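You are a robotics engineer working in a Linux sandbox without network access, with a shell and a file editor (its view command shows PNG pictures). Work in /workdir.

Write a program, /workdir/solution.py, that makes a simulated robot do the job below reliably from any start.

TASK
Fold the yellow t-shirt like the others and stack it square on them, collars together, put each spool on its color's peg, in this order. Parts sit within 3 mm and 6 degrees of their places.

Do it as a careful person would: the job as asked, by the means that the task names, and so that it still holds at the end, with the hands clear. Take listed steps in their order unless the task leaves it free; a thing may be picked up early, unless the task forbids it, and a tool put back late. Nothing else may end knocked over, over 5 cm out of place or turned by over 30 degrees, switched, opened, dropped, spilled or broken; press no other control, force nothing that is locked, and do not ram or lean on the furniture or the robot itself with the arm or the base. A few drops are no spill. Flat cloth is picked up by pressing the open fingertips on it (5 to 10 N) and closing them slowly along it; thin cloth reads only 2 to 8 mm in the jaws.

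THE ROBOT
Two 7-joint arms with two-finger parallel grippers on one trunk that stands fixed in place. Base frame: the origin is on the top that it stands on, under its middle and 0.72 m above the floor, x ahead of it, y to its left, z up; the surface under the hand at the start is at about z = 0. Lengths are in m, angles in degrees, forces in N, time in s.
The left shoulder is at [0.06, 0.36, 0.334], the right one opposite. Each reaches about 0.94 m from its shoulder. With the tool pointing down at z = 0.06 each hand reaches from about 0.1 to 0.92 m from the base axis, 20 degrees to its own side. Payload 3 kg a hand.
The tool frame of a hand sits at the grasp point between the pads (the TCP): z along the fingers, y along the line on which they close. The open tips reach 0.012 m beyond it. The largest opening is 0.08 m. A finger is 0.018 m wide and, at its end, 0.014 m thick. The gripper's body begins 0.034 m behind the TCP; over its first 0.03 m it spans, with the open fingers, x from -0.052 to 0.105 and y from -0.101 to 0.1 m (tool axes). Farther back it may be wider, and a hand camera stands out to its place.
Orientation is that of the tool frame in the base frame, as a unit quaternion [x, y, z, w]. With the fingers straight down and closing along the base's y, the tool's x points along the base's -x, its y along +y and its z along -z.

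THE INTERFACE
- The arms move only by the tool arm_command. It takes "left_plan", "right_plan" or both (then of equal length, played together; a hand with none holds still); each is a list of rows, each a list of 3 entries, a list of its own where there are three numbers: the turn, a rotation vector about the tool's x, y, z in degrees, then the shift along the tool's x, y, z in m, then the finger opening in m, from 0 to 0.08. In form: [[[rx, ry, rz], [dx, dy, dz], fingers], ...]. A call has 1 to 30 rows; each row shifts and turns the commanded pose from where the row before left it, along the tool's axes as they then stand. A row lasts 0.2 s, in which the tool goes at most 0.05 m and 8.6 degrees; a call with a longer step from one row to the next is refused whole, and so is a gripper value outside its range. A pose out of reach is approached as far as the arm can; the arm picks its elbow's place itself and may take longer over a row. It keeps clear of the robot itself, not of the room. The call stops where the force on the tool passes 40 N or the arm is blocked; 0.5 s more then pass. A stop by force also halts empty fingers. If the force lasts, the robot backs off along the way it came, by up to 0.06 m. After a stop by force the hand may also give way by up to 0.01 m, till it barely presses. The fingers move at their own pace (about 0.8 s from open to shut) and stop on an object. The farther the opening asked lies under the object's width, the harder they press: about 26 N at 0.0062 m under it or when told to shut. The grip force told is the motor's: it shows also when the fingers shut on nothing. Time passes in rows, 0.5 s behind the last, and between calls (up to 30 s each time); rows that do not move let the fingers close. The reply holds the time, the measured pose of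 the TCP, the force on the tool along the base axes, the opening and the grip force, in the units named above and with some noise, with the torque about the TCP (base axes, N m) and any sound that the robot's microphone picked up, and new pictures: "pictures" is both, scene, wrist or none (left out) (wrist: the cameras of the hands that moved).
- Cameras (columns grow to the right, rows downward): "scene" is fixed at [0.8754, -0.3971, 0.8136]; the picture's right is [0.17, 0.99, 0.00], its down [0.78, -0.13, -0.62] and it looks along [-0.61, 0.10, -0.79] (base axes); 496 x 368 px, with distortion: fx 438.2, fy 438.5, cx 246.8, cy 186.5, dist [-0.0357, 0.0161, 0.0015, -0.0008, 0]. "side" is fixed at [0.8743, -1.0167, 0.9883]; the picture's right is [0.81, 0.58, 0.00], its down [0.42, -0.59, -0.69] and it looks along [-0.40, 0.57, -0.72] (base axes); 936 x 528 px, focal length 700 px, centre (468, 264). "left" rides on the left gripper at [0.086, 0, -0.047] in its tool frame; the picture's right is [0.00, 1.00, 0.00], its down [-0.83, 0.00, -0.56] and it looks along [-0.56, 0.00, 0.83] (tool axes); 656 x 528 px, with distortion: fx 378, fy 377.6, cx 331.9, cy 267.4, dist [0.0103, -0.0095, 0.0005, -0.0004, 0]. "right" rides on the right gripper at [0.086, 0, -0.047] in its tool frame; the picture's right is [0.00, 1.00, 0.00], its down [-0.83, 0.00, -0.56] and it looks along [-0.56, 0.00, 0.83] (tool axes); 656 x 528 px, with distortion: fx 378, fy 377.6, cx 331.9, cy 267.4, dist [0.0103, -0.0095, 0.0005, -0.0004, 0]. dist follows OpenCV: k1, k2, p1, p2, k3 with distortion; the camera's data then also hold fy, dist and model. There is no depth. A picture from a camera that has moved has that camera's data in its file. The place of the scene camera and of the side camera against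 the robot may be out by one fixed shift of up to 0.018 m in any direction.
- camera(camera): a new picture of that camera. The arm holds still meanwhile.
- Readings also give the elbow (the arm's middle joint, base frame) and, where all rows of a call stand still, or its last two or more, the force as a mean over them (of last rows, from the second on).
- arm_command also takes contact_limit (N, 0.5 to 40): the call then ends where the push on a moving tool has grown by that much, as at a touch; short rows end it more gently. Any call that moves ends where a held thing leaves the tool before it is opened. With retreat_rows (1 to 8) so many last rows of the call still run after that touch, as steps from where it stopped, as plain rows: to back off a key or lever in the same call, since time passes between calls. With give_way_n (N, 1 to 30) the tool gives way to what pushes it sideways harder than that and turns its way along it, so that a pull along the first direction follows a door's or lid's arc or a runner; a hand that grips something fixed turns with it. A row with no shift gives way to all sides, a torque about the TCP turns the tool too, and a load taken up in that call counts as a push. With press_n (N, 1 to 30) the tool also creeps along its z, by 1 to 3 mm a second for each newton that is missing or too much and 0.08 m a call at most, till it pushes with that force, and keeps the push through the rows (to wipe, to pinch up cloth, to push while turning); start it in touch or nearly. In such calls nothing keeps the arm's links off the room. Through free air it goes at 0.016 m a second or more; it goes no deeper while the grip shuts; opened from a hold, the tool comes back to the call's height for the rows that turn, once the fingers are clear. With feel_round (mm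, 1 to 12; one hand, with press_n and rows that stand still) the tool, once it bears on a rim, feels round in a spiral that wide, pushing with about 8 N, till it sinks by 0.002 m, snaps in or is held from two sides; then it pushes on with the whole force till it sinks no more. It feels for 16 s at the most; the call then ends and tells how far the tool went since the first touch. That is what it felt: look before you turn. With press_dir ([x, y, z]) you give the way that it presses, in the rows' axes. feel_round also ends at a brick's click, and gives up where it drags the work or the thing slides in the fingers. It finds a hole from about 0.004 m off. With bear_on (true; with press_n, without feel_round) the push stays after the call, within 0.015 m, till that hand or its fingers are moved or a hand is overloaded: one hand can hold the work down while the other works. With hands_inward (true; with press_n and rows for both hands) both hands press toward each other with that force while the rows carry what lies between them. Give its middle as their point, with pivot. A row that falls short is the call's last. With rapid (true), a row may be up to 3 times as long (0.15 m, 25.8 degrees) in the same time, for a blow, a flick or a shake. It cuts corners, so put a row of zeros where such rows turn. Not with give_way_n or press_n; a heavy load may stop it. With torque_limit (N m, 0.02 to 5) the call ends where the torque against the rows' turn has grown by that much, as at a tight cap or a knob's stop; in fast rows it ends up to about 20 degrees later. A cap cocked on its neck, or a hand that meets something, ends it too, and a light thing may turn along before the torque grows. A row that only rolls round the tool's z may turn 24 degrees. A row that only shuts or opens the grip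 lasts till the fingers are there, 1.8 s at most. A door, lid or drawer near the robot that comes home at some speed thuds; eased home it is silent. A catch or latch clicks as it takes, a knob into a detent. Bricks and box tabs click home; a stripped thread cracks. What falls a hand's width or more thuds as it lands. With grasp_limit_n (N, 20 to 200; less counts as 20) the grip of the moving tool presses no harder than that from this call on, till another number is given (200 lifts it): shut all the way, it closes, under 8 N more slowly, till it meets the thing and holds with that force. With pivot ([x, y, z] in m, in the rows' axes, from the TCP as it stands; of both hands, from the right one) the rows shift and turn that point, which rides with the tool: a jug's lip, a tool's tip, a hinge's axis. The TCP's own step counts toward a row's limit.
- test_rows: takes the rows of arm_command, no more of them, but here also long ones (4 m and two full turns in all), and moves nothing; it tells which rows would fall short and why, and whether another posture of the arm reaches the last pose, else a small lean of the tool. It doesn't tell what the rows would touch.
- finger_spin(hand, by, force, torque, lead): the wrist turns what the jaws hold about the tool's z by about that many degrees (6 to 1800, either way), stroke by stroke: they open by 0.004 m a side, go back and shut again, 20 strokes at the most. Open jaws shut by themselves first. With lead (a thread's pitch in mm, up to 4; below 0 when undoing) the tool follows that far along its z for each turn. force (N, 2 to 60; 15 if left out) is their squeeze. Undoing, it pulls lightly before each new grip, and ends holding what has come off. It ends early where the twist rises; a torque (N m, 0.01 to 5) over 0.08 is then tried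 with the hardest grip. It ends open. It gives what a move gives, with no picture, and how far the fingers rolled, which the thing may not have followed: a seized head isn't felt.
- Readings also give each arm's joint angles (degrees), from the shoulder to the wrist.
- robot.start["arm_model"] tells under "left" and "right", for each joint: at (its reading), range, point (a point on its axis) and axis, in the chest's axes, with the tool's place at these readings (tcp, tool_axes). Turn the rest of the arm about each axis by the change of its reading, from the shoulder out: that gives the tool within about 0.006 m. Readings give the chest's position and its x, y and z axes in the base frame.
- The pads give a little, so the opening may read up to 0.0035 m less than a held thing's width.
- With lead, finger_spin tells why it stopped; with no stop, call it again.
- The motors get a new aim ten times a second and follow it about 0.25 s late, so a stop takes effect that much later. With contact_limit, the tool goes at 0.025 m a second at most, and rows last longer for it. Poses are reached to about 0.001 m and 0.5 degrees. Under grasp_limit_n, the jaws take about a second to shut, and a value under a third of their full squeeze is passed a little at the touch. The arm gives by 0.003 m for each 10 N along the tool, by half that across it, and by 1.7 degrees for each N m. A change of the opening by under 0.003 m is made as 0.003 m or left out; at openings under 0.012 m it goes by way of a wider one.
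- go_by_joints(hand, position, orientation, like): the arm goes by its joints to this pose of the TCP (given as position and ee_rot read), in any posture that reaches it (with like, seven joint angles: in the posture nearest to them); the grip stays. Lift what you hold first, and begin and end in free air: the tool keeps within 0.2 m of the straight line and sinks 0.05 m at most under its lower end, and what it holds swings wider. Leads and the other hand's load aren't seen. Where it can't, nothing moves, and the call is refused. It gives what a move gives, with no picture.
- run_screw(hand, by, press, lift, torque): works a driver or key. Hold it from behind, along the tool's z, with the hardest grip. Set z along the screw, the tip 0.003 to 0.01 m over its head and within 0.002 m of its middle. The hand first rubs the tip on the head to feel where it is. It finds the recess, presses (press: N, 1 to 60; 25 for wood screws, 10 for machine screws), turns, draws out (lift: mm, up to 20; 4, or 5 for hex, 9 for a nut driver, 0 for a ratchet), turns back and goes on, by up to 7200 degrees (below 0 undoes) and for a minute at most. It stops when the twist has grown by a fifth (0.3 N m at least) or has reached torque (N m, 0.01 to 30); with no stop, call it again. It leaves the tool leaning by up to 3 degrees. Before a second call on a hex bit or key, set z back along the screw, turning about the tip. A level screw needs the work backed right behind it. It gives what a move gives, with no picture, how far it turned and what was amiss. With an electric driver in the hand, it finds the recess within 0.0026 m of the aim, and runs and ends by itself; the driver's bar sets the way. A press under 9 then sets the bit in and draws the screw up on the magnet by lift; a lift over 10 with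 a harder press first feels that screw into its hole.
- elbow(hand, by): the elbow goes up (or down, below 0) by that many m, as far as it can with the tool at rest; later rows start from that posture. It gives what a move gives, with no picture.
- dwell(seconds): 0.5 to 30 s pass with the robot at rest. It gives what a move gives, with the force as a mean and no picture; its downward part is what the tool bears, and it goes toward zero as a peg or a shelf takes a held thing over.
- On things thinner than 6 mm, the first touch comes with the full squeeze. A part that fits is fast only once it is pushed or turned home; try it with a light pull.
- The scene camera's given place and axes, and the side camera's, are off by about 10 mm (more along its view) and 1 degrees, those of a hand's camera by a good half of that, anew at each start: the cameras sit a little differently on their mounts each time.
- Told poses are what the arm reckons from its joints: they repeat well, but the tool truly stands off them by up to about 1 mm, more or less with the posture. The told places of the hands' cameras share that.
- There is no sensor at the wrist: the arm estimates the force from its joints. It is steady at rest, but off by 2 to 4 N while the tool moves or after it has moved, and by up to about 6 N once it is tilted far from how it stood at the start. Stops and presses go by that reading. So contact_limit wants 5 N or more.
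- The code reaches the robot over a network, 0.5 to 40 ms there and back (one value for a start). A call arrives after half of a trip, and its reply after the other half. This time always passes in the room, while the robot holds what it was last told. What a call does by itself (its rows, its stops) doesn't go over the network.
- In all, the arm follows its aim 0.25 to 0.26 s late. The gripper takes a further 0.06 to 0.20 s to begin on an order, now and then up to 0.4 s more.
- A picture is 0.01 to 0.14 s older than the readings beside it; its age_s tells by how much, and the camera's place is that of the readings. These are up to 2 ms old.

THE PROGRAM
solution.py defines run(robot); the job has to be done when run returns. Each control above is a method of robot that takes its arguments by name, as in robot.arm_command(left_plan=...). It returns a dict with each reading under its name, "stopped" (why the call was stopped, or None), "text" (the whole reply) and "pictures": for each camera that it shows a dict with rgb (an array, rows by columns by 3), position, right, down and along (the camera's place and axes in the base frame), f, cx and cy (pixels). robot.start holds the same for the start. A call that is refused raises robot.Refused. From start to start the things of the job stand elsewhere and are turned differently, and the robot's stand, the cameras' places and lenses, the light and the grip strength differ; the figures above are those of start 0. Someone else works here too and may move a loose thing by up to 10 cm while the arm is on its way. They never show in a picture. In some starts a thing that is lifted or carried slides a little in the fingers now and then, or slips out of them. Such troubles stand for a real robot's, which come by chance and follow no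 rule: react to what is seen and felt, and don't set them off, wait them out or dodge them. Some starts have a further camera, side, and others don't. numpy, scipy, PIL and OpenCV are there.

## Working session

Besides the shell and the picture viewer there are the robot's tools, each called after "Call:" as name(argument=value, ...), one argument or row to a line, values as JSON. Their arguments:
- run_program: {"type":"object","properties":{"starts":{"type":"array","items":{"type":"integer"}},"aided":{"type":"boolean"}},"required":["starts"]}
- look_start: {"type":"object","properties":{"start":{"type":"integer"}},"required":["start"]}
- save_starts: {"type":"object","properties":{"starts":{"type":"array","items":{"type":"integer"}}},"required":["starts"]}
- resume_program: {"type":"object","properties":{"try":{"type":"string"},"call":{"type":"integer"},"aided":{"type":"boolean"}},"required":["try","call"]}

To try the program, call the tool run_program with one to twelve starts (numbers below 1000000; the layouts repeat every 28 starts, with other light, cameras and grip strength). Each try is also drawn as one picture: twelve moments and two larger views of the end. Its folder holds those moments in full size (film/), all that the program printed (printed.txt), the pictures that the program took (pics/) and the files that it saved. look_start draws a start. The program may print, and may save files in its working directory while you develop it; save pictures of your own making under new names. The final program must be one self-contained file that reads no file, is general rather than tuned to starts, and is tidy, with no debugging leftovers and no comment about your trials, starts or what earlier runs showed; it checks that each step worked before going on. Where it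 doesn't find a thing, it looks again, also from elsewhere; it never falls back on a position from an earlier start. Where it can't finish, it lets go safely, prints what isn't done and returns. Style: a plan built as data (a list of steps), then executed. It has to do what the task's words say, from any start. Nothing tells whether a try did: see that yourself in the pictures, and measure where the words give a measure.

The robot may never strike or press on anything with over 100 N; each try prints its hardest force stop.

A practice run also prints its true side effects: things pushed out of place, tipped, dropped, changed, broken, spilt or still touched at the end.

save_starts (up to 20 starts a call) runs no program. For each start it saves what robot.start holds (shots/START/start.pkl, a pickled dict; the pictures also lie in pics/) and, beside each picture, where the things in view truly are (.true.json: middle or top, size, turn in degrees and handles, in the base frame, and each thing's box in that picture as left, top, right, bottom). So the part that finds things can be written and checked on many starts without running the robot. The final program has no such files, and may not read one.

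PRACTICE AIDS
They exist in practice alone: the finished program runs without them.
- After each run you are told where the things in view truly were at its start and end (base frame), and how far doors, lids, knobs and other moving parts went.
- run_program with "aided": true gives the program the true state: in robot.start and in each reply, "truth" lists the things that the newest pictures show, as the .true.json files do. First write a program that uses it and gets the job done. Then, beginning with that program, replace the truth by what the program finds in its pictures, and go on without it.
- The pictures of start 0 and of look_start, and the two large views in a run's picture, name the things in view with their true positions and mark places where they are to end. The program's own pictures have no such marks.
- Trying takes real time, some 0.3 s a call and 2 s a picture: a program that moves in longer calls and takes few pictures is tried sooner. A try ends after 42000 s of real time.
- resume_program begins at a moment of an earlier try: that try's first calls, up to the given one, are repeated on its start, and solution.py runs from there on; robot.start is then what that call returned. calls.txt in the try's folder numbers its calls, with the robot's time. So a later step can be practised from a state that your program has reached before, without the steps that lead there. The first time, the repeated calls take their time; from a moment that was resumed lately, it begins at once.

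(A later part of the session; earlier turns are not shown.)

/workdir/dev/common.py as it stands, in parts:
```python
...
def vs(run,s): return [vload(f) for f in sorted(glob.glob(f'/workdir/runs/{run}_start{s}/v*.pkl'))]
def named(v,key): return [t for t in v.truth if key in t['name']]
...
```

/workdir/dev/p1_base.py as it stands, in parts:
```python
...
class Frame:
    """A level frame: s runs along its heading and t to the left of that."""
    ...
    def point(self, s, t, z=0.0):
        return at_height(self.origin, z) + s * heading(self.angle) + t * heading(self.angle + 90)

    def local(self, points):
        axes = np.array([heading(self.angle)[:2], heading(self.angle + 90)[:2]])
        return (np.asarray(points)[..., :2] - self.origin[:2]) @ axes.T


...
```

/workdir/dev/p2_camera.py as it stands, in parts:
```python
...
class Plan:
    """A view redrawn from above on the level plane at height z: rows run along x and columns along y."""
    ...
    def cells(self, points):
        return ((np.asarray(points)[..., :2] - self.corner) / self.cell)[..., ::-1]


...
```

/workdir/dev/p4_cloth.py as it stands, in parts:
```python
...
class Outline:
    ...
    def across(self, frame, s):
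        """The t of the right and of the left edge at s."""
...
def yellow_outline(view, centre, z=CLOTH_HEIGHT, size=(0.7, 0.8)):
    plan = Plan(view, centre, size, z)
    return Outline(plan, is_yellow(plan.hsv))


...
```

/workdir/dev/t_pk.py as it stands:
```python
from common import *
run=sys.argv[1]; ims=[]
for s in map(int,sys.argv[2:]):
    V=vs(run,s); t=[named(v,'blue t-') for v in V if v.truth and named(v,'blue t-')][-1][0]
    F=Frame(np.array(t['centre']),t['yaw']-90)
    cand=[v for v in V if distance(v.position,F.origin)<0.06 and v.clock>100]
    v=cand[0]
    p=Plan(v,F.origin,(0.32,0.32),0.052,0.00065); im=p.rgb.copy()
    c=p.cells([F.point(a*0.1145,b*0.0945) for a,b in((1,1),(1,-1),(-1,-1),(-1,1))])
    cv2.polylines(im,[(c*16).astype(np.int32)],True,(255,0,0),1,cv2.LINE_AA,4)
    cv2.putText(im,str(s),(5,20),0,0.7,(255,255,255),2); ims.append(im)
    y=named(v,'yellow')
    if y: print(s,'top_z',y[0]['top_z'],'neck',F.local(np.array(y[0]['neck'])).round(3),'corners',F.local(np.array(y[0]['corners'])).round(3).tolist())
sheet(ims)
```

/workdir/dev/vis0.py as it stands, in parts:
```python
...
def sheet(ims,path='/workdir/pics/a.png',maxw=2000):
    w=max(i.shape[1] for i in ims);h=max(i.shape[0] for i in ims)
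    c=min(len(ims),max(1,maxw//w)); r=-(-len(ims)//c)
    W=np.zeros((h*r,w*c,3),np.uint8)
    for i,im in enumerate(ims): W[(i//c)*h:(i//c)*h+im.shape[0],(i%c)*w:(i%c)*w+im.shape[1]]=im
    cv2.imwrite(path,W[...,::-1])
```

Call:
run_program(
  starts=[2,8,11,0,5,9,1,4,13,3,18,25],
  aided=true,
)

```text
start 2: the program ran to its end; ended at 130 s after 85 calls; force stops 0; side effects: none; picture: runs/013_start2/film.png
truly, at the start (base frame, m): yellow t-shirt middle [0.356, -0.105, 0.002], its own corners (two of the hem, then the upper outer ends) [[0.587, 0.062, 0.002], [0.588, -0.271, 0.002], [0.241, -0.357, 0.003], [0.241, 0.147, 0.003]], the middle of its top edge [0.153, -0.105, 0.002], 100% lying open; red darning spool middle [0.378, -0.332, 0.022], turned 78.0 degrees; green darning spool middle [0.38, -0.545, 0.022], turned -74.0 degrees; white darning spool middle [0.469, -0.354, 0.022], turned 131.0 degrees; blue darning spool middle [0.448, -0.455, 0.022], turned 10.0 degrees; orange darning spool middle [0.409, -0.394, 0.022], turned -118.0 degrees; purple darning spool middle [0.421, -0.599, 0.022], turned -20.0 degrees; spool peg board middle [0.28, -0.49, 0.029], turned 90.0 degrees; folded blue t-shirt middle [0.431, 0.284, 0.031], turned 113.0 degrees
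truly, at the end (base frame, m): yellow t-shirt middle [0.437, 0.294, 0.055], its own corners (two of the hem, then the upper outer ends) [[0.394, 0.191, 0.043], [0.336, 0.275, 0.044], [0.417, 0.224, 0.047], [0.397, 0.3, 0.069]], the middle of its top edge [0.321, 0.273, 0.043], 29% lying open; red darning spool middle [0.378, -0.332, 0.022], turned 78.0 degrees; green darning spool middle [0.38, -0.545, 0.022], turned -74.0 degrees; white darning spool middle [0.469, -0.354, 0.022], turned 131.0 degrees; blue darning spool middle [0.448, -0.455, 0.022], turned 10.0 degrees; orange darning spool middle [0.409, -0.394, 0.022], turned -118.0 degrees; purple darning spool middle [0.421, -0.599, 0.022], turned -20.0 degrees; folded blue t-shirt middle [0.431, 0.284, 0.031], turned 113.0 degrees; spool peg board middle [0.28, -0.49, 0.029], turned 90.0 degrees; folded green t-shirt middle [0.429, 0.292, 0.01], turned 110.0 degrees
   strip 0.0 [-0.088  0.088] [-0.087  0.088] [-0.081  0.082]
   gaps [0.0063, 0.0042] spread 0.034
   lean 20 (30, 0)
   packet [-0.005 -0.01 ] [0.002 0.015] [array([-0.095,  0.106]), array([-0.089,  0.089])]

start 8: the program ran to its end; ended at 129 s after 85 calls; force stops 0; side effects: none; picture: runs/013_start8/film.png
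truly, at the start (base frame, m): yellow t-shirt middle [0.356, -0.055, 0.002], its own corners (two of the hem, then the upper outer ends) [[0.587, 0.112, 0.002], [0.588, -0.221, 0.002], [0.241, -0.307, 0.003], [0.241, 0.197, 0.003]], the middle of its top edge [0.153, -0.055, 0.002], 100% lying open; red darning spool middle [0.563, -0.355, 0.022], turned -3.0 degrees; green darning spool middle [0.479, -0.426, 0.022], turned 96.0 degrees; white darning spool middle [0.377, -0.51, 0.022], turned -76.0 degrees; blue darning spool middle [0.43, -0.557, 0.022], turned -84.0 degrees; orange darning spool middle [0.394, -0.35, 0.022], turned 27.0 degrees; purple darning spool middle [0.435, -0.262, 0.022], turned 29.0 degrees; spool peg board middle [0.28, -0.44, 0.029], turned 90.0 degrees; folded blue t-shirt middle [0.47, 0.285, 0.031], turned 96.0 degrees; folded green t-shirt middle [0.468, 0.289, 0.01], turned 94.0 degrees
truly, at the end (base frame, m): yellow t-shirt middle [0.481, 0.285, 0.055], its own corners (two of the hem, then the upper outer ends) [[0.399, 0.197, 0.049], [0.379, 0.284, 0.048], [0.437, 0.239, 0.047], [0.431, 0.298, 0.056]], the middle of its top edge [0.368, 0.29, 0.045], 28% lying open; red darning spool middle [0.563, -0.355, 0.022], turned -3.0 degrees; green darning spool middle [0.479, -0.426, 0.022], turned 96.0 degrees; white darning spool middle [0.377, -0.51, 0.022], turned -76.0 degrees; blue darning spool middle [0.43, -0.557, 0.022], turned -84.0 degrees; orange darning spool middle [0.394, -0.35, 0.022], turned 27.0 degrees; purple darning spool middle [0.435, -0.262, 0.022], turned 29.0 degrees; folded blue t-shirt middle [0.47, 0.285, 0.031], turned 96.0 degrees; spool peg board middle [0.28, -0.44, 0.029], turned 90.0 degrees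; folded green t-shirt middle [0.468, 0.289, 0.01], turned 94.0 degrees
   strip -0.2 [-0.085  0.085] [-0.092  0.087] [-0.088  0.089]
   gaps [0.0075, 0.0048] spread 0.036
   lean 20 (30, 0)
   packet [-0.006 -0.012] [0.007 0.011] [array([-0.097,  0.1  ]), array([-0.088,  0.089])]

start 11: the program ran to its end; ended at 132 s after 85 calls; force stops 1, the hardest at 50 N; side effects: none; picture: runs/013_start11/film.png
truly, at the start (base frame, m): yellow t-shirt middle [0.356, -0.055, 0.002], its own corners (two of the hem, then the upper outer ends) [[0.587, 0.112, 0.002], [0.588, -0.221, 0.002], [0.241, -0.307, 0.003], [0.241, 0.197, 0.003]], the middle of its top edge [0.153, -0.055, 0.002], 100% lying open; red darning spool middle [0.533, -0.512, 0.022], turned 157.0 degrees; green darning spool middle [0.453, -0.437, 0.022], turned -174.0 degrees; white darning spool middle [0.396, -0.436, 0.022], turned -58.0 degrees; blue darning spool middle [0.542, -0.345, 0.022], turned -69.0 degrees; orange darning spool middle [0.506, -0.435, 0.022], turned 170.0 degrees; purple darning spool middle [0.348, -0.568, 0.022], turned 56.0 degrees; spool peg board middle [0.28, -0.44, 0.029], turned 90.0 degrees
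truly, at the end (base frame, m): yellow t-shirt middle [0.343, 0.343, 0.054], its own corners (two of the hem, then the upper outer ends) [[0.251, 0.278, 0.053], [0.249, 0.361, 0.046], [0.274, 0.296, 0.06], [0.31, 0.375, 0.057]], the middle of its top edge [0.23, 0.356, 0.043], 29% lying open; red darning spool middle [0.533, -0.512, 0.022], turned 157.0 degrees; green darning spool middle [0.453, -0.437, 0.022], turned -174.0 degrees; white darning spool middle [0.396, -0.436, 0.022], turned -58.0 degrees; blue darning spool middle [0.542, -0.345, 0.022], turned -69.0 degrees; orange darning spool middle [0.506, -0.435, 0.022], turned 170.0 degrees; purple darning spool middle [0.348, -0.568, 0.022], turned 56.0 degrees; folded blue t-shirt middle [0.338, 0.342, 0.031], turned 85.0 degrees; spool peg board middle [0.28, -0.44, 0.029], turned 90.0 degrees; folded green t-shirt middle [0.34, 0.355, 0.01], turned 82.0 degrees
  ! t=42 stopped in row 5 (left hand): the force on the tool passed its limit at 50 N (the readings []
   strip 0.4 [-0.087  0.087] [-0.089  0.089] [-0.087  0.087]
   gaps [0.0063, 0.0061] spread 0.034
   lean 20 (30, 0)
   packet [-0.011 -0.009] [-0.001  0.015] [array([-0.09 ,  0.103]), array([-0.087,  0.09 ])]

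start 0: the program ran to its end; ended at 124 s after 85 calls; force stops 0; side effects: none; picture: runs/013_start0/film.png
truly, at the start (base frame, m): yellow t-shirt middle [0.356, -0.155, 0.002], its own corners (two of the hem, then the upper outer ends) [[0.587, 0.012, 0.002], [0.588, -0.321, 0.002], [0.241, -0.407, 0.003], [0.241, 0.097, 0.003]], the middle of its top edge [0.153, -0.155, 0.002], 100% lying open; red darning spool middle [0.464, -0.394, 0.022], turned 51.0 degrees; green darning spool middle [0.381, -0.367, 0.022], turned 131.0 degrees; white darning spool middle [0.436, -0.514, 0.022], turned 121.0 degrees; blue darning spool middle [0.53, -0.477, 0.022], turned -44.0 degrees; orange darning spool middle [0.394, -0.683, 0.022], turned -78.0 degrees; purple darning spool middle [0.517, -0.661, 0.022], turned -88.0 degrees; spool peg board middle [0.28, -0.54, 0.029], turned 90.0 degrees; folded blue t-shirt middle [0.449, 0.257, 0.031], turned 111.0 degrees; folded green t-shirt middle [0.446, 0.264, 0.01], turned 109.0 degrees
truly, at the end (base frame, m): yellow t-shirt middle [0.451, 0.264, 0.057], its own corners (two of the hem, then the upper outer ends) [[0.399, 0.209, 0.044], [0.357, 0.27, 0.045], [0.424, 0.181, 0.054], [0.396, 0.238, 0.067]], the middle of its top edge [0.341, 0.25, 0.044], 28% lying open; red darning spool middle [0.464, -0.394, 0.022], turned 51.0 degrees; green darning spool middle [0.381, -0.367, 0.022], turned 131.0 degrees; white darning spool middle [0.436, -0.514, 0.022], turned 121.0 degrees; blue darning spool middle [0.53, -0.477, 0.022], turned -44.0 degrees; orange darning spool middle [0.394, -0.683, 0.022], turned -78.0 degrees; purple darning spool middle [0.517, -0.661, 0.022], turned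 -88.0 degrees; folded blue t-shirt middle [0.449, 0.257, 0.031], turned 111.0 degrees; spool peg board middle [0.28, -0.54, 0.029], turned 90.0 degrees; folded green t-shirt middle [0.446, 0.264, 0.01], turned 109.0 degrees
   strip 3.3 [-0.085  0.087] [-0.091  0.086] [-0.07   0.072]
   gaps [0.0068, 0.004] spread 0.041
   lean 20 (30, 0)
   packet [-0.007 -0.006] [-0.001  0.017] [array([-0.09 ,  0.107]), array([-0.092,  0.088])]

start 5: the program ran to its end; ended at 124 s after 85 calls; force stops 0; side effects: none; picture: runs/013_start5/film.png
truly, at the start (base frame, m): yellow t-shirt middle [0.356, -0.055, 0.002], its own corners (two of the hem, then the upper outer ends) [[0.587, 0.112, 0.002], [0.588, -0.221, 0.002], [0.241, -0.307, 0.003], [0.241, 0.197, 0.003]], the middle of its top edge [0.153, -0.055, 0.002], 100% lying open; red darning spool middle [0.582, -0.36, 0.022], turned -160.0 degrees; green darning spool middle [0.494, -0.487, 0.022], turned -3.0 degrees; white darning spool middle [0.466, -0.373, 0.022], turned -101.0 degrees; blue darning spool middle [0.398, -0.324, 0.022], turned 62.0 degrees; orange darning spool middle [0.425, -0.447, 0.022], turned -74.0 degrees; purple darning spool middle [0.559, -0.502, 0.022], turned -155.0 degrees; spool peg board middle [0.28, -0.44, 0.029], turned 90.0 degrees; folded blue t-shirt middle [0.467, 0.276, 0.031], turned 90.0 degrees
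truly, at the end (base frame, m): yellow t-shirt middle [0.48, 0.273, 0.054], its own corners (two of the hem, then the upper outer ends) [[0.391, 0.212, 0.05], [0.38, 0.281, 0.047], [0.441, 0.227, 0.052], [0.444, 0.299, 0.059]], the middle of its top edge [0.368, 0.282, 0.044], 28% lying open; red darning spool middle [0.582, -0.36, 0.022], turned -160.0 degrees; green darning spool middle [0.494, -0.487, 0.022], turned -3.0 degrees; white darning spool middle [0.466, -0.373, 0.022], turned -101.0 degrees; blue darning spool middle [0.398, -0.324, 0.022], turned 62.0 degrees; orange darning spool middle [0.425, -0.447, 0.022], turned -74.0 degrees; purple darning spool middle [0.559, -0.502, 0.022], turned -155.0 degrees; folded blue t-shirt middle [0.467, 0.276, 0.031], turned 90.0 degrees; spool peg board middle [0.28, -0.44, 0.029], turned 90.0 degrees; folded green t-shirt middle [0.468, 0.285, 0.01], turned 87.0 degrees
   strip 0.1 [-0.087  0.087] [-0.091  0.088] [-0.09  0.09]
   gaps [0.0075, 0.0073] spread 0.048
   lean 20 (30, 0)
   packet [-0.004 -0.012] [0.005 0.01 ] [array([-0.095,  0.097]), array([-0.09 ,  0.088])]

start 9: the program ran to its end; ended at 135 s after 88 calls; force stops 0; side effects: none; picture: runs/013_start9/film.png
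truly, at the start (base frame, m): yellow t-shirt middle [0.356, -0.055, 0.002], its own corners (two of the hem, then the upper outer ends) [[0.587, 0.112, 0.002], [0.588, -0.221, 0.002], [0.241, -0.307, 0.003], [0.241, 0.197, 0.003]], the middle of its top edge [0.153, -0.055, 0.002], 100% lying open; red darning spool middle [0.532, -0.457, 0.022], turned 122.0 degrees; green darning spool middle [0.439, -0.272, 0.022], turned 99.0 degrees; white darning spool middle [0.406, -0.59, 0.022], turned 104.0 degrees; blue darning spool middle [0.431, -0.38, 0.022], turned 109.0 degrees; orange darning spool middle [0.428, -0.437, 0.022], turned 84.0 degrees; purple darning spool middle [0.552, -0.337, 0.022], turned -178.0 degrees; spool peg board middle [0.28, -0.44, 0.029], turned 90.0 degrees
truly, at the end (base frame, m): yellow t-shirt middle [0.368, 0.338, 0.058], its own corners (two of the hem, then the upper outer ends) [[0.306, 0.296, 0.045], [0.286, 0.337, 0.045], [0.316, 0.272, 0.048], [0.302, 0.309, 0.061]], the middle of its top edge [0.265, 0.304, 0.043], 28% lying open; red darning spool middle [0.532, -0.457, 0.022], turned 122.0 degrees; green darning spool middle [0.439, -0.272, 0.022], turned 99.0 degrees; white darning spool middle [0.406, -0.59, 0.022], turned 104.0 degrees; blue darning spool middle [0.431, -0.38, 0.022], turned 109.0 degrees; orange darning spool middle [0.428, -0.437, 0.022], turned 84.0 degrees; purple darning spool middle [0.552, -0.337, 0.022], turned -178.0 degrees; folded blue t-shirt middle [0.364, 0.338, 0.031], turned 103.0 degrees; spool peg board middle [0.28, -0.44, 0.029], turned 90.0 degrees; folded green t-shirt middle [0.362, 0.34, 0.01], turned 100.0 degrees
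   strip -0.6 [-0.084  0.084] [-0.086  0.087] [-0.085  0.085]
   gaps [0.0063, 0.004] spread 0.045
   lean 20 (30, 0)
   packet [-0.012 -0.015] [0.001 0.006] [array([-0.104,  0.096]), array([-0.085,  0.084])]

start 1: the program ran to its end; ended at 128 s after 85 calls; force stops 0; side effects: none; picture: runs/013_start1/film.png
truly, at the start (base frame, m): yellow t-shirt middle [0.356, -0.055, 0.002], its own corners (two of the hem, then the upper outer ends) [[0.587, 0.112, 0.002], [0.588, -0.221, 0.002], [0.241, -0.307, 0.003], [0.241, 0.197, 0.003]], the middle of its top edge [0.153, -0.055, 0.002], 100% lying open; red darning spool middle [0.383, -0.364, 0.022], turned 115.0 degrees; green darning spool middle [0.455, -0.48, 0.022], turned -65.0 degrees; white darning spool middle [0.54, -0.314, 0.022], turned -90.0 degrees; blue darning spool middle [0.477, -0.255, 0.022], turned 69.0 degrees; orange darning spool middle [0.529, -0.548, 0.022], turned -21.0 degrees; purple darning spool middle [0.566, -0.41, 0.022], turned -144.0 degrees; spool peg board middle [0.28, -0.44, 0.029], turned 90.0 degrees
truly, at the end (base frame, m): yellow t-shirt middle [0.457, 0.334, 0.056], its own corners (two of the hem, then the upper outer ends) [[0.386, 0.296, 0.051], [0.372, 0.341, 0.043], [0.393, 0.3, 0.056], [0.397, 0.339, 0.057]], the middle of its top edge [0.349, 0.34, 0.043], 29% lying open; red darning spool middle [0.383, -0.364, 0.022], turned 115.0 degrees; green darning spool middle [0.455, -0.48, 0.022], turned -65.0 degrees; white darning spool middle [0.54, -0.314, 0.022], turned -90.0 degrees; blue darning spool middle [0.477, -0.255, 0.022], turned 69.0 degrees; orange darning spool middle [0.529, -0.548, 0.022], turned -21.0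 degrees; purple darning spool middle [0.566, -0.41, 0.022], turned -144.0 degrees; folded blue t-shirt middle [0.453, 0.335, 0.031], turned 88.0 degrees; spool peg board middle [0.28, -0.44, 0.029], turned 90.0 degrees; folded green t-shirt middle [0.454, 0.346, 0.01], turned 85.0 degrees
   strip 0.6 [-0.086  0.086] [-0.092  0.088] [-0.086  0.084]
  ! t=97 stopped in row 2 (left hand): the arm was blocked; the commanded pose is now the measured  []
   gaps [0.007, 0.0079] spread 0.051
   lean 20 (35, 0)
   packet [-0.01  -0.014] [-0.001  0.014] [array([-0.103,  0.103]), array([-0.087,  0.087])]

start 4: the program ran to its end; ended at 101 s after 67 calls; force stops 0; side effects: none; picture: runs/013_start4/film.png
truly, at the start (base frame, m): yellow t-shirt middle [0.356, -0.055, 0.002], its own corners (two of the hem, then the upper outer ends) [[0.587, 0.112, 0.002], [0.588, -0.221, 0.002], [0.241, -0.307, 0.003], [0.241, 0.197, 0.003]], the middle of its top edge [0.153, -0.055, 0.002], 100% lying open; red darning spool middle [0.297, -0.572, 0.022], turned -10.0 degrees; green darning spool middle [0.414, -0.278, 0.022], turned -115.0 degrees; white darning spool middle [0.458, -0.509, 0.022], turned -118.0 degrees; blue darning spool middle [0.414, -0.39, 0.022], turned -59.0 degrees; orange darning spool middle [0.388, -0.496, 0.022], turned -176.0 degrees; purple darning spool middle [0.583, -0.278, 0.022], turned -47.0 degrees; spool peg board middle [0.28, -0.44, 0.029], turned 90.0 degrees
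truly, at the end (base frame, m): yellow t-shirt middle [0.352, -0.004, 0.01], its own corners (two of the hem, then the upper outer ends) [[0.576, -0.051, 0.002], [0.577, -0.012, 0.002], [0.227, -0.082, 0.002], [0.253, 0.012, 0.011]], the middle of its top edge [0.161, -0.01, 0.002], 50% lying open; red darning spool middle [0.297, -0.572, 0.022], turned -10.0 degrees; green darning spool middle [0.414, -0.278, 0.022], turned -115.0 degrees; white darning spool middle [0.458, -0.509, 0.022], turned -118.0 degrees; blue darning spool middle [0.414, -0.39, 0.022], turned -59.0 degrees; orange darning spool middle [0.388, -0.496, 0.022], turned -176.0 degrees; purple darning spool middle [0.583, -0.278, 0.022], turned -47.0 degrees; folded blue t-shirt middle [0.406, 0.348, 0.031], turned 121.0 degrees; folded green t-shirt middle [0.403, 0.36, 0.01], turned 118.0 degrees; spool peg board middle [0.28, -0.44, 0.029], turned 90.0 degrees
   strip -1.6 [-0.082  0.083] [-0.09   0.086] [-0.083  0.083]
  ! t=98 stopped in row 6 (left hand): the arm was blocked (arm near the other arm); the commanded  []
stopped in row 6 (left hand): the arm was blocked (arm near the other arm); the commanded pose is now the measured one

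start 13: the program ran to its end; ended at 132 s after 89 calls; force stops 0; side effects: none; picture: runs/013_start13/film.png
truly, at the start (base frame, m): yellow t-shirt middle [0.356, -0.155, 0.002], its own corners (two of the hem, then the upper outer ends) [[0.587, 0.012, 0.002], [0.588, -0.321, 0.002], [0.241, -0.407, 0.003], [0.241, 0.097, 0.003]], the middle of its top edge [0.153, -0.155, 0.002], 100% lying open; red darning spool middle [0.498, -0.409, 0.022], turned 47.0 degrees; green darning spool middle [0.382, -0.528, 0.022], turned 101.0 degrees; white darning spool middle [0.49, -0.603, 0.022], turned -109.0 degrees; blue darning spool middle [0.436, -0.626, 0.022], turned 173.0 degrees; orange darning spool middle [0.563, -0.408, 0.022], turned -101.0 degrees; purple darning spool middle [0.361, -0.408, 0.022], turned 109.0 degrees; spool peg board middle [0.28, -0.54, 0.029], turned 90.0 degrees
truly, at the end (base frame, m): yellow t-shirt middle [0.327, 0.224, 0.057], its own corners (two of the hem, then the upper outer ends) [[0.246, 0.175, 0.05], [0.268, 0.32, 0.034], [0.234, 0.277, 0.046], [0.303, 0.251, 0.054]], the middle of its top edge [0.236, 0.197, 0.043], 28% lying open; red darning spool middle [0.498, -0.409, 0.022], turned 47.0 degrees; green darning spool middle [0.382, -0.528, 0.022], turned 101.0 degrees; white darning spool middle [0.49, -0.603, 0.022], turned -109.0 degrees; blue darning spool middle [0.436, -0.626, 0.022], turned 173.0 degrees; orange darning spool middle [0.563, -0.408, 0.022], turned -101.0 degrees; purple darning spool middle [0.361, -0.408, 0.022], turned 109.0 degrees; folded blue t-shirt middle [0.334, 0.218, 0.031], turned 88.0 degrees; spool peg board middle [0.28, -0.54, 0.029], turned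 90.0 degrees; folded green t-shirt middle [0.336, 0.229, 0.01], turned 85.0 degrees
   strip -0.9 [-0.092  0.092] [-0.095  0.092] [-0.09  0.09]
   gaps [0.0025, 0.0053] spread 0.053
   lean 35 (35, 0)
   packet [-0.016 -0.008] [-0.001  0.033] [array([-0.097,  0.122]), array([-0.088,  0.076])]
the folded shirt is not square on the pile

start 3: the program ran to its end; ended at 136 s after 93 calls; force stops 0; side effects: none; picture: runs/013_start3/film.png
truly, at the start (base frame, m): yellow t-shirt middle [0.356, -0.055, 0.002], its own corners (two of the hem, then the upper outer ends) [[0.587, 0.112, 0.002], [0.588, -0.221, 0.002], [0.241, -0.307, 0.003], [0.241, 0.197, 0.003]], the middle of its top edge [0.153, -0.055, 0.002], 100% lying open; red darning spool middle [0.47, -0.419, 0.022], turned 114.0 degrees; green darning spool middle [0.554, -0.365, 0.022], turned 23.0 degrees; white darning spool middle [0.39, -0.553, 0.022], turned -169.0 degrees; blue darning spool middle [0.414, -0.479, 0.022], turned -99.0 degrees; orange darning spool middle [0.431, -0.349, 0.022], turned -119.0 degrees; purple darning spool middle [0.58, -0.475, 0.022], turned 50.0 degrees; spool peg board middle [0.28, -0.44, 0.029], turned 90.0 degrees
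truly, at the end (base frame, m): yellow t-shirt middle [0.366, 0.334, 0.055], its own corners (two of the hem, then the upper outer ends) [[0.304, 0.213, 0.053], [0.271, 0.3, 0.049], [0.324, 0.292, 0.046], [0.325, 0.369, 0.055]], the middle of its top edge [0.265, 0.293, 0.046], 26% lying open; red darning spool middle [0.47, -0.419, 0.022], turned 114.0 degrees; green darning spool middle [0.554, -0.365, 0.022], turned 23.0 degrees; white darning spool middle [0.39, -0.553, 0.022], turned -169.0 degrees; blue darning spool middle [0.414, -0.479, 0.022], turned -99.0 degrees; orange darning spool middle [0.431, -0.349, 0.022], turned -119.0 degrees; purple darning spool middle [0.58, -0.475, 0.022], turned 50.0 degrees; folded blue t-shirt middle [0.359, 0.331, 0.031], turned 109.0 degrees; spool peg board middle [0.28, -0.44, 0.029], turned 90.0 degrees; folded green t-shirt middle [0.357, 0.337, 0.01], turned 107.0 degrees
   strip -1.3 [-0.084  0.084] [-0.086  0.086] [-0.087  0.087]
   gaps [0.0068, 0.0054] spread 0.034
   lean 50 (30, 0)
   packet [-0.008 -0.005] [0.001 0.004] [array([-0.092,  0.094]), array([-0.078,  0.086])]

start 18: the program ran to its end; ended at 143 s after 85 calls; force stops 0; side effects: none; picture: runs/013_start18/film.png
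truly, at the start (base frame, m): yellow t-shirt middle [0.356, -0.155, 0.002], its own corners (two of the hem, then the upper outer ends) [[0.587, 0.012, 0.002], [0.588, -0.321, 0.002], [0.241, -0.407, 0.003], [0.241, 0.097, 0.003]], the middle of its top edge [0.153, -0.155, 0.002], 100% lying open; red darning spool middle [0.542, -0.532, 0.022], turned -177.0 degrees; green darning spool middle [0.523, -0.593, 0.022], turned -128.0 degrees; white darning spool middle [0.417, -0.57, 0.022], turned 19.0 degrees; blue darning spool middle [0.548, -0.38, 0.022], turned 132.0 degrees; orange darning spool middle [0.381, -0.348, 0.022], turned -30.0 degrees; purple darning spool middle [0.366, -0.682, 0.022], turned 154.0 degrees; spool peg board middle [0.28, -0.54, 0.029], turned 90.0 degrees
truly, at the end (base frame, m): yellow t-shirt middle [0.405, 0.251, 0.053], its own corners (two of the hem, then the upper outer ends) [[0.291, 0.231, 0.054], [0.318, 0.308, 0.05], [0.328, 0.242, 0.049], [0.365, 0.271, 0.054]], the middle of its top edge [0.303, 0.289, 0.046], 28% lying open; red darning spool middle [0.542, -0.532, 0.022], turned -177.0 degrees; green darning spool middle [0.523, -0.593, 0.022], turned -128.0 degrees; white darning spool middle [0.417, -0.57, 0.022], turned 19.0 degrees; blue darning spool middle [0.548, -0.38, 0.022], turned 132.0 degrees; orange darning spool middle [0.381, -0.348, 0.022], turned -30.0 degrees; purple darning spool middle [0.366, -0.682, 0.022], turned 154.0 degrees; folded blue t-shirt middle [0.399, 0.258, 0.031], turned 68.0 degrees; spool peg board middle [0.28, -0.54, 0.029], turned 90.0 degrees; folded green t-shirt middle [0.405, 0.261, 0.01], turned 66.0 degrees
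   strip -0.3 [-0.086  0.086] [-0.091  0.09 ] [-0.086  0.087]
   gaps [0.0062, 0.0066] spread 0.037
   lean 20 (30, 0)
   packet [-0.011 -0.014] [0.004 0.007] [array([-0.101,  0.098]), array([-0.094,  0.09 ])]

start 25: the program ran to its end; ended at 130 s after 85 calls; force stops 0; side effects: none; picture: runs/013_start25/film.png
truly, at the start (base frame, m): yellow t-shirt middle [0.356, -0.155, 0.002], its own corners (two of the hem, then the upper outer ends) [[0.587, 0.012, 0.002], [0.588, -0.321, 0.002], [0.241, -0.407, 0.003], [0.241, 0.097, 0.003]], the middle of its top edge [0.153, -0.155, 0.002], 100% lying open; red darning spool middle [0.493, -0.413, 0.022], turned -175.0 degrees; green darning spool middle [0.435, -0.465, 0.022], turned 112.0 degrees; white darning spool middle [0.35, -0.663, 0.022], turned 63.0 degrees; blue darning spool middle [0.575, -0.431, 0.022], turned -61.0 degrees; orange darning spool middle [0.354, -0.418, 0.022], turned 75.0 degrees; purple darning spool middle [0.48, -0.632, 0.022], turned -77.0 degrees; spool peg board middle [0.28, -0.54, 0.029], turned 90.0 degrees
truly, at the end (base frame, m): yellow t-shirt middle [0.38, 0.244, 0.055], its own corners (two of the hem, then the upper outer ends) [[0.257, 0.191, 0.055], [0.281, 0.277, 0.048], [0.34, 0.236, 0.059], [0.361, 0.289, 0.057]], the middle of its top edge [0.272, 0.259, 0.053], 26% lying open; red darning spool middle [0.493, -0.413, 0.022], turned -175.0 degrees; green darning spool middle [0.435, -0.465, 0.022], turned 112.0 degrees; white darning spool middle [0.35, -0.663, 0.022], turned 63.0 degrees; blue darning spool middle [0.575, -0.431, 0.022], turned -61.0 degrees; orange darning spool middle [0.354, -0.418, 0.022], turned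 75.0 degrees; purple darning spool middle [0.48, -0.632, 0.022], turned -77.0 degrees; folded blue t-shirt middle [0.371, 0.242, 0.031], turned 79.0 degrees; spool peg board middle [0.28, -0.54, 0.029], turned 90.0 degrees; folded green t-shirt middle [0.375, 0.254, 0.01], turned 77.0 degrees
   strip -1.3 [-0.083  0.083] [-0.086  0.087] [-0.091  0.091]
  ! t=100 stopped in row 5 (left hand): the held thing left the tool; the commanded pose is now the  []
   gaps [0.0062, 0.0065] spread 0.035
   lean 20 (30, 0)
   packet [-0.006  0.003] [0.002 0.011] [array([-0.083,  0.1  ]), array([-0.085,  0.088])]
```

```bash
cd /workdir/dev; sed -i 's/0.052,0.00065/0.052,0.0007/' t_pk.py; python t_pk.py 013 2 8 11 0 5 9 1 13 3 18 25
```

```text
2 top_z 0.079 neck [-0.106  0.033] corners [[-0.101, 0.104], [-0.087, -0.084], [0.108, -0.087], [0.105, 0.083]]
8 top_z 0.078 neck [-0.101  0.016] corners [[-0.096, 0.096], [-0.091, -0.084], [0.107, -0.089], [0.109, 0.083]]
11 top_z 0.079 neck [-0.109  0.005] corners [[-0.095, -0.08], [0.105, -0.085], [0.107, 0.09], [-0.103, 0.094]]
0 top_z 0.087 neck [-0.103  0.032] corners [[-0.102, 0.106], [-0.099, -0.068], [0.099, -0.095], [0.1, 0.08]]
5 top_z 0.077 neck [-0.099  0.006] corners [[-0.101, 0.087], [-0.086, -0.093], [0.107, -0.087], [0.103, 0.087]]
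9 top_z 0.086 neck [-0.104 -0.011] corners [[-0.107, 0.09], [-0.083, -0.098], [0.094, -0.091], [0.1, 0.085]]
1 top_z 0.076 neck [-0.104  0.001] corners [[-0.109, 0.091], [-0.091, -0.105], [0.104, -0.087], [0.103, 0.086]]
13 top_z 0.084 neck [-0.097 -0.024] corners [[-0.09, -0.093], [0.102, -0.086], [0.089, 0.067], [-0.102, 0.123]]
3 top_z 0.083 neck [-0.101 -0.005] corners [[-0.1, 0.09], [-0.09, -0.094], [0.103, -0.073], [0.106, 0.086]]
18 top_z 0.085 neck [-0.101 -0.007] corners [[-0.084, -0.101], [0.112, -0.087], [0.11, 0.089], [-0.1, 0.092]]
25 top_z 0.083 neck [-0.1   -0.002] corners [[-0.099, -0.082], [0.096, -0.085], [0.11, 0.086], [-0.094, 0.098]]
```

View /workdir/pics/a.png

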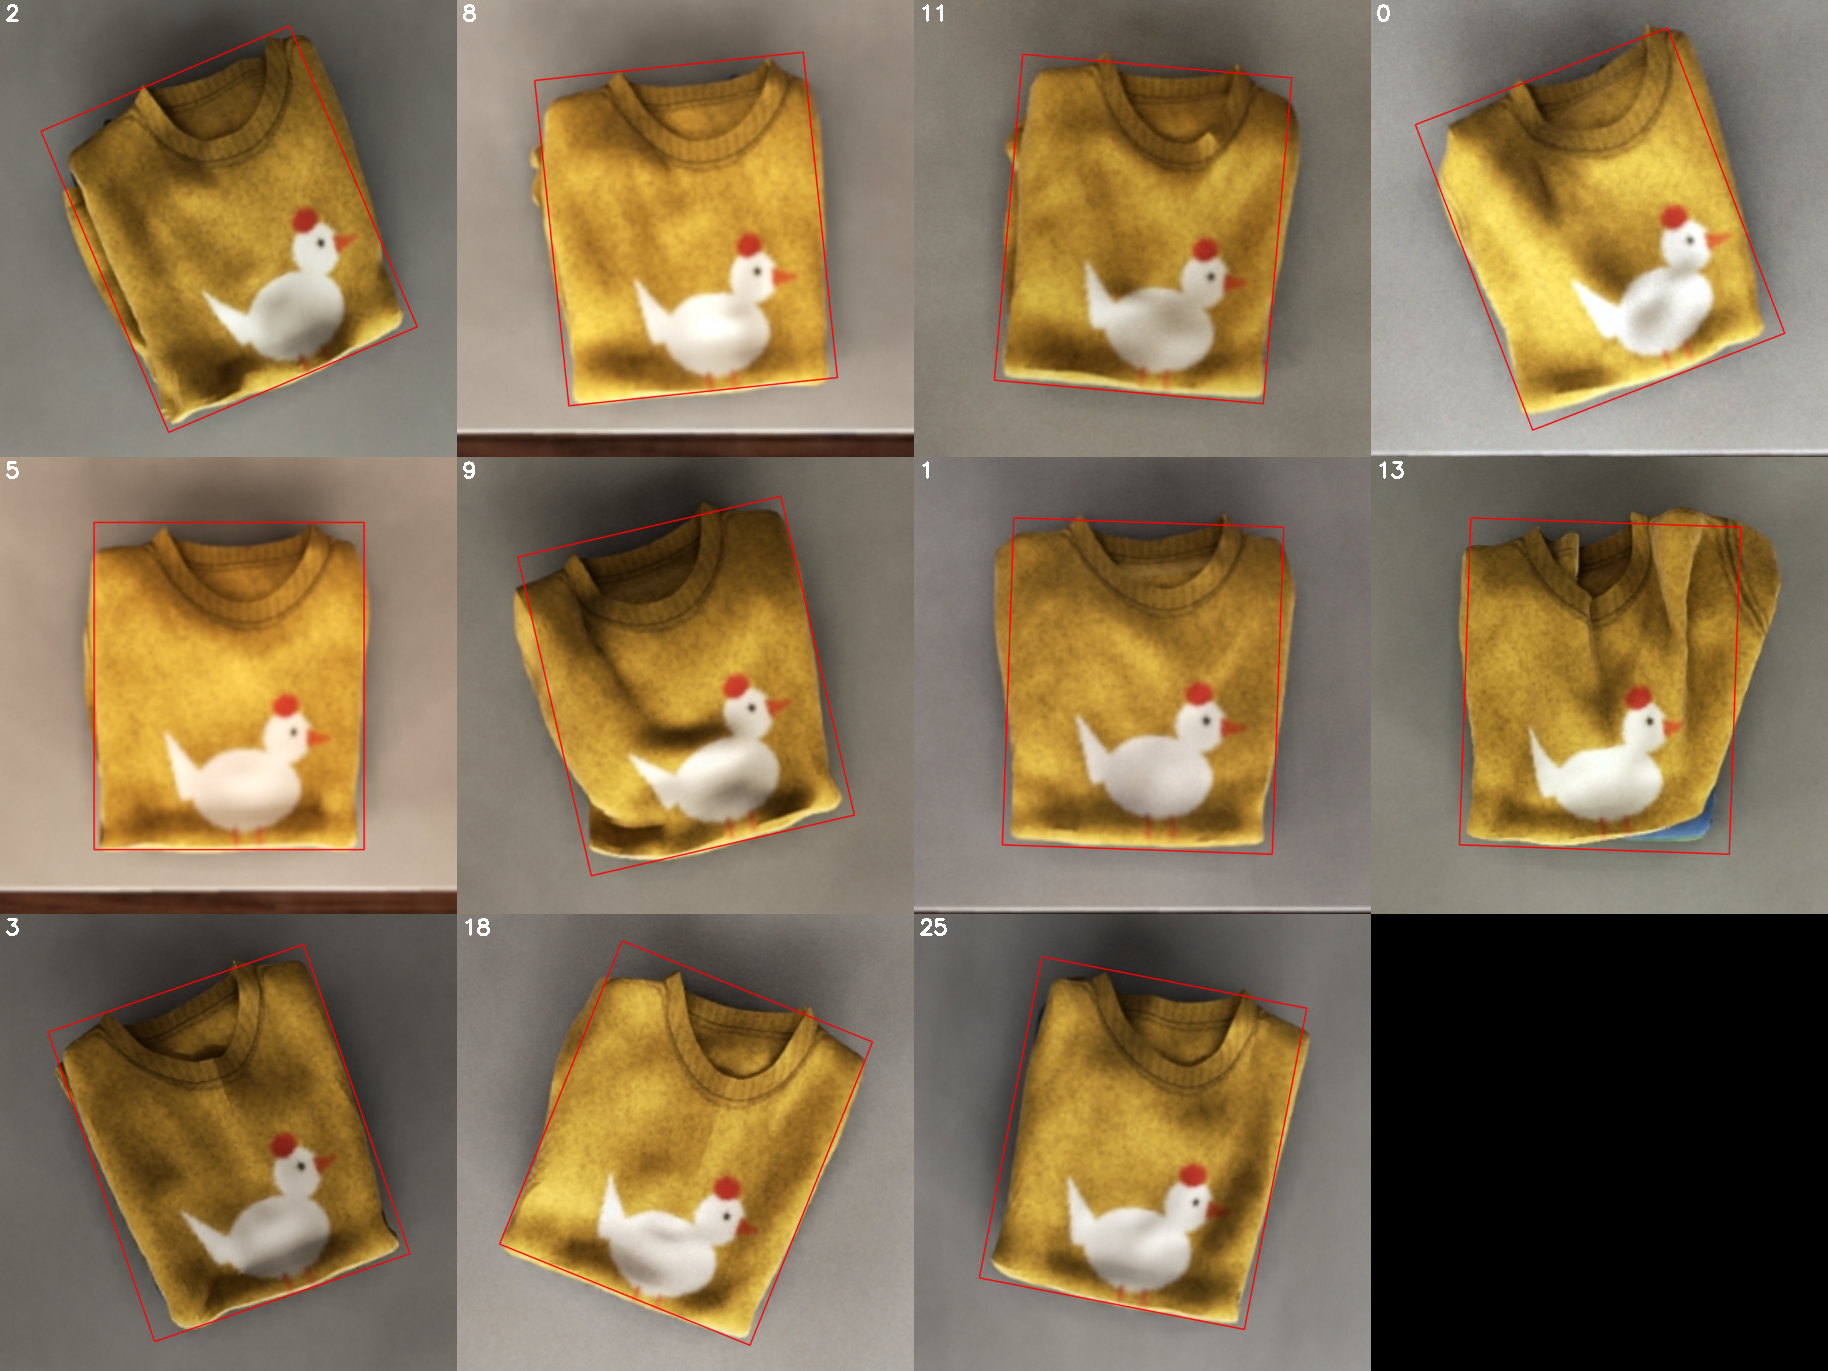

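```bash
cd /workdir
cd dev; cat > t_c.py <<'E'
from common import *
run=sys.argv[1]
for s in map(int,sys.argv[2:]):
    V=vs(run,s); out=[]
    y0=named(V[0],'yellow')[0]['centre'][1]; F=Frame(np.array([0.14,y0,0]),0)
    for k,v in enumerate(V):
        y=named(v,'yellow')
        if y and abs(v.position[2]-0.53)<0.02 and 40<v.clock<110 and v.hand.position[1]<0.1:
            o=yellow_outline(v,F.point(0.22,0)); c=F.local(np.array(y[0]['own_corners']))
            out.append("t%.0f hemL %.3f hemR %.3f slvL %s slvR %s neck %.3f edges@.42 %s @.25 %s @.08 %s"%(v.clock,c[0,1],c[1,1],c[3].round(3),c[2].round(3),F.local(np.array(y[0]['neck']))[1],*[np.round(o.across(F,q),3) for q in (0.42,0.25,0.08)]))
    print(s,*out,sep='\n   ')
E
python t_c.py 013 2 8 0 9 5 18 13; grep -A12 "passed its limit" ../runs/013_start11/log.txt | cut -c1-400 | head -30;  grep -B3 -A3 "blocked" ../runs/013_start1/log.txt | cut -c1-300 | head -12; grep "t=9[5-9]\|t=10[0-5]" ../runs/013_start13/log.txt | cut -c1-200
```

```text
2
   t59 hemL 0.031 hemR -0.159 slvL [ 0.119 -0.055] slvR [ 0.105 -0.248] neck 0.004 edges@.42 [-0.158  0.099] @.25 [-0.16   0.097] @.08 [-0.208  0.093]
   t89 hemL 0.013 hemR 0.040 slvL [0.11  0.087] slvR [ 0.088 -0.03 ] neck 0.060 edges@.42 [-0.031  0.134] @.25 [-0.041  0.138] @.08 [-0.035  0.141]
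8
   t60 hemL 0.024 hemR -0.160 slvL [ 0.12  -0.058] slvR [ 0.104 -0.248] neck 0.005 edges@.42 [-0.159  0.091] @.25 [-0.16   0.091] @.08 [-0.21   0.092]
   t91 hemL -0.006 hemR 0.054 slvL [0.114 0.087] slvR [ 0.107 -0.034] neck 0.052 edges@.42 [-0.037  0.139] @.25 [-0.043  0.14 ] @.08 [-0.037  0.139]
0
   t57 hemL 0.021 hemR -0.161 slvL [ 0.12  -0.061] slvR [ 0.102 -0.247] neck 0.006 edges@.42 [-0.158  0.09 ] @.25 [-0.16   0.088] @.08 [-0.211  0.085]
   t86 hemL 0.053 hemR 0.053 slvL [0.121 0.094] slvR [ 0.103 -0.031] neck 0.063 edges@.42 [0.005 0.146] @.25 [-0.026  0.148] @.08 [-0.025  0.143]
9
   t66 hemL 0.019 hemR -0.162 slvL [ 0.12  -0.065] slvR [ 0.103 -0.249] neck 0.005 edges@.42 [-0.161  0.089] @.25 [-0.162  0.089] @.08 [-0.21   0.087]
   t96 hemL 0.018 hemR 0.043 slvL [0.119 0.091] slvR [ 0.089 -0.028] neck 0.050 edges@.42 [-0.032  0.137] @.25 [-0.04   0.141] @.08 [-0.03   0.142]
5
   t61 hemL 0.025 hemR -0.160 slvL [ 0.116 -0.061] slvR [ 0.104 -0.248] neck 0.004 edges@.42 [-0.159  0.094] @.25 [-0.16   0.095] @.08 [-0.211  0.091]
   t88 hemL 0.004 hemR 0.056 slvL [0.118 0.082] slvR [ 0.101 -0.031] neck 0.051 edges@.42 [-0.038  0.141] @.25 [-0.044  0.142] @.08 [-0.036  0.139]
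18
   t63 hemL 0.026 hemR -0.160 slvL [ 0.118 -0.055] slvR [ 0.104 -0.247] neck 0.007 edges@.42 [-0.16  0.09] @.25 [-0.161  0.092] @.08 [-0.209  0.092]
   t94 hemL -0.005 hemR 0.053 slvL [0.116 0.094] slvR [ 0.1   -0.024] neck 0.052 edges@.42 [-0.034  0.142] @.25 [-0.037  0.147] @.08 [-0.031  0.145]
13
   t61 hemL 0.023 hemR -0.163 slvL [ 0.127 -0.031] slvR [ 0.101 -0.249] neck 0.004 edges@.42 [-0.162  0.091] @.25 [-0.162  0.093] @.08 [-0.218  0.094]
   t92 hemL -0.017 hemR 0.052 slvL [0.112 0.087] slvR [ 0.093 -0.018] neck 0.051 edges@.42 [-0.039  0.139] @.25 [-0.041  0.144] @.08 [-0.04   0.147]
t=42.1 v10 {'press_n': 7.0} stopped in row 5 (left hand): the force on the tool passed its limit at 50 N (the readings are from after the stop); the commanded pose is now the measured one | l [0.2728 0.1728 0.0157] F=[0.  0.1 7.9] gap=0.0120 g=0 r [0.567  0.0922 0.0142] F=[0.3 0.2 2.6] gap=0.0105 g=0
clock: 42.1
left_position: [0.2728, 0.1728, 0.0157]
left_ee_rot: [-0.004, 0.994, -0.001, -0.106]
left_ft_force: [0.0, 0.1, 7.9]
left_ft_torque: [-0.06, -0.04, 0.09]
left_finger_gap: 0.012
left_grip_force: 0.0
left_joint angles: [32.0, 14.6, 11.7, 165.6, 32.4, 10.5, 11.6]
left_elbow: [0.1851, 0.262, 0.6201]
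right_position: [0.567, 0.0922, 0.0142]
right_ee_rot: [-0.001, 1.0, 0.001, -0.001]
right_ft_force: [0.3, 0.2, 2.6]
--
stopped in row 5 (left hand): the force on the tool passed its limit at 50 N (the readings are from after the stop); the commanded pose is now the measured one
t=48.3 v10 {} None | l [0.2727 0.1727 0.0186] F=[ 0.  -0.1 -0.3] gap=0.0029 g=3 r [0.5669 0.0919 0.0166] F=[0.2 0.3 0.1] gap=0.0042 g=20
t=50.4 v10 {} None | l [0.2727 0.0329 0.1441] F=[-0.2  0.6 -1.2] gap=0.0029 g=2 r [0.5684 0.0355 0.0662] F=[ 0.2 -0.2  0.3] gap=0.0042 g=20
t=52.3 v10 {} None | l [ 0.2742 -0.0944  0.0501] F=[-0.7  1.  -0.6] gap=0.0029 g=2 r [ 0.5668 -0.0203  0.0513] F=[0.3 0.2 0.3] gap=0.0042 g=20
t=54.4 v10 {} None | l [ 0.2743 -0.1304  0.1212] F=[-1.   0.4 -1.3] gap=0.0298 g=0 r [ 0.5677 -0.0559  0.1201] F=[-0.6 -1.3  1.5] gap=0.0300 g=0
t=55.6 v10 {} None | l [ 0.2742 -0.1303  0.1492] F=[ 0.3  0.1 -2.1] gap=0.0298 g=0 r [ 0.5677 -0.0559  0.1503] F=[ 0.7 -0.4 -0.1] gap=0.0300 g=0
t=59.1 v10 {} None | r [ 0.4709 -0.4992  0.3009] F=[ 0.9 -0.3  1.2] gap=0.0800 g=0
t=61.3 v10 {} None | l [ 0.4215 -0.0542  0.4515] F=[-0.8  0.3  0. ] gap=0.0798 g=0
t=66.8 v11 {} None | l [0.213  0.0282 0.0183] F=[-0.2  0.2  1.8] gap=0.0420 g=0 r [0.5581 0.03   0.0195] F=[1.4 0.  1.4] gap=0.0420 g=0
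t=68.2 v11 {'press_n': 7.0} None | l [0.2134 0.0277 0.017 ] F=[-2.7  1.8 10.2] gap=0.0416 g=0 r [0.5584 0.0305 0.0154] F=[-1.8 -0.2  7.6] gap=0.0420 g=0
t=70.3 v11 {'press_n': 7.0} None | l [0.2141 0.0132 0.0175] F=[-0.2  2.2  8.2] gap=0.0105 g=0 r [0.5593 0.0165 0.0157] F=[0.6 2.8 7.6] gap=0.0115 g=0
t=76.4 v11 {} None | l [0.2132 0.0131 0.0186] F=[-0.4 -0.8  2.8] gap=0.0046 g=20 r [0.5583 0.0153 0.0161] F=[0.7 1.  2.5] gap=0.0027 g=6
t=79.8 v11 {} None | l [0.2129 0.0806 0.1569] F=[-0.6  0.3  0.4] gap=0.0044 g=19 r [0.5543 0.0831 0.1559] F=[ 0.1 -1.2  0.5] gap=0.0025 g=5
t=91.9 v14 {} None | l [0.3726 0.2046 0.1821] F=[ 1.6 -2.9 -1.6] gap=0.0800 g=0 r [ 0.3768 -0.2015  0.1804] F=[-0.1 -1.7 -1.9] gap=0.0796 g=0
t=94.7 v14 {} None | l [0.3736 0.0539 0.0278] F=[ 1.  -1.4  0.8] gap=0.0499 g=0 r [ 0.376  -0.052   0.0283] F=[-1.2 -2.8  0.3] gap=0.0495 g=0
t=96.2 v14 {'press_n': 7.0} None | l [0.3744 0.0546 0.0191] F=[ 2.2 -0.6  2.8] gap=0.0499 g=0 r [ 0.3764 -0.0522  0.0185] F=[-3.5  0.5  3.7] gap=0.0495 g=0
t=97.4 v14 {'press_n': 7.0} stopped in row 2 (left hand): the arm was blocked; the commanded pose is now the measured one | l [0.3761 0.0537 0.0194] F=[ 1.  -2.   2.8] gap=0.0331 g=0 r [ 0.3759 -0.0542  0.0187] F=[ 0.6 -0.4  0.8] gap=0.0329 g=0
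clock: 97.4
left_position: [0.3761, 0.0537, 0.0194]
left_ee_rot: [0.698, 0.706, -0.084, 0.085]
--
chest axes: [[1.0, 0.0, 0.0001], [0.0, 1.0, 0.0], [-0.0001, 0.0, 1.0]]
hardest press of base, trunk or arm so far: 42 N
stops so far: 1
stopped in row 2 (left hand): the arm was blocked; the commanded pose is now the measured one
t=96.3 v14 {} None | l [0.3772 0.1005 0.1822] F=[ 0.   0.7 -0.6] gap=0.0800 g=0 r [ 0.3713 -0.3067  0.1815] F=[1.3 1.1 0.8] gap=0.0798 g=0
t=98.2 v14 {} None | l [ 0.3726 -0.0477  0.0274] F=[-1.8  1.4  1.9] gap=0.0500 g=0 r [ 0.3709 -0.1581  0.0274] F=[-1.   0.7  0.9] gap=0.0503 g=0
t=99.7 v14 {'press_n': 7.0} None | l [ 0.3718 -0.0491  0.0228] F=[-0.3  1.4  1.4] gap=0.0500 g=0 r [ 0.3709 -0.1562  0.0202] F=[0.6 0.  3.1] gap=0.0503 g=0
t=102.3 v14 {'press_n': 7.0} None | l [ 0.3723 -0.0499  0.0181] F=[-0.6  2.2  5.7] gap=0.0115 g=0 r [ 0.3715 -0.1557  0.0187] F=[1.4 0.2 8.5] gap=0.0115 g=6
```

```bash
cd /workdir/dev; cat > t_d.py <<'E'
from common import *
run=sys.argv[1]; ims=[]
for s in map(int,sys.argv[2:]):
    V=vs(run,s)
    y0=named(V[0],'yellow')[0]['centre'][1]; F=Frame(np.array([0.14,y0,0]),0)
    for k,v in enumerate(V):
        y=named(v,'yellow')
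        if y and abs(v.position[2]-0.53)<0.02 and 40<v.clock<110 and v.hand.position[1]<0.1:
            p=Plan(v,F.point(0.224,-0.045),(0.5,0.45),0.006,0.0009); im=p.rgb.copy()
            for q,col in zip(y[0]['own_corners']+[y[0]['neck']],[(255,0,0),(0,0,255),(0,0,255),(255,0,0),(0,255,0)]):
                cv2.circle(im,tuple(p.cells(np.array(q)).round().astype(int).tolist()),4,col,-1)
            cv2.putText(im,str(s),(5,20),0,0.7,(255,255,255),2); ims.append(im)
sheet(ims)
E
python t_d.py 013 8 0 5 13
```

```text
(no output)
```

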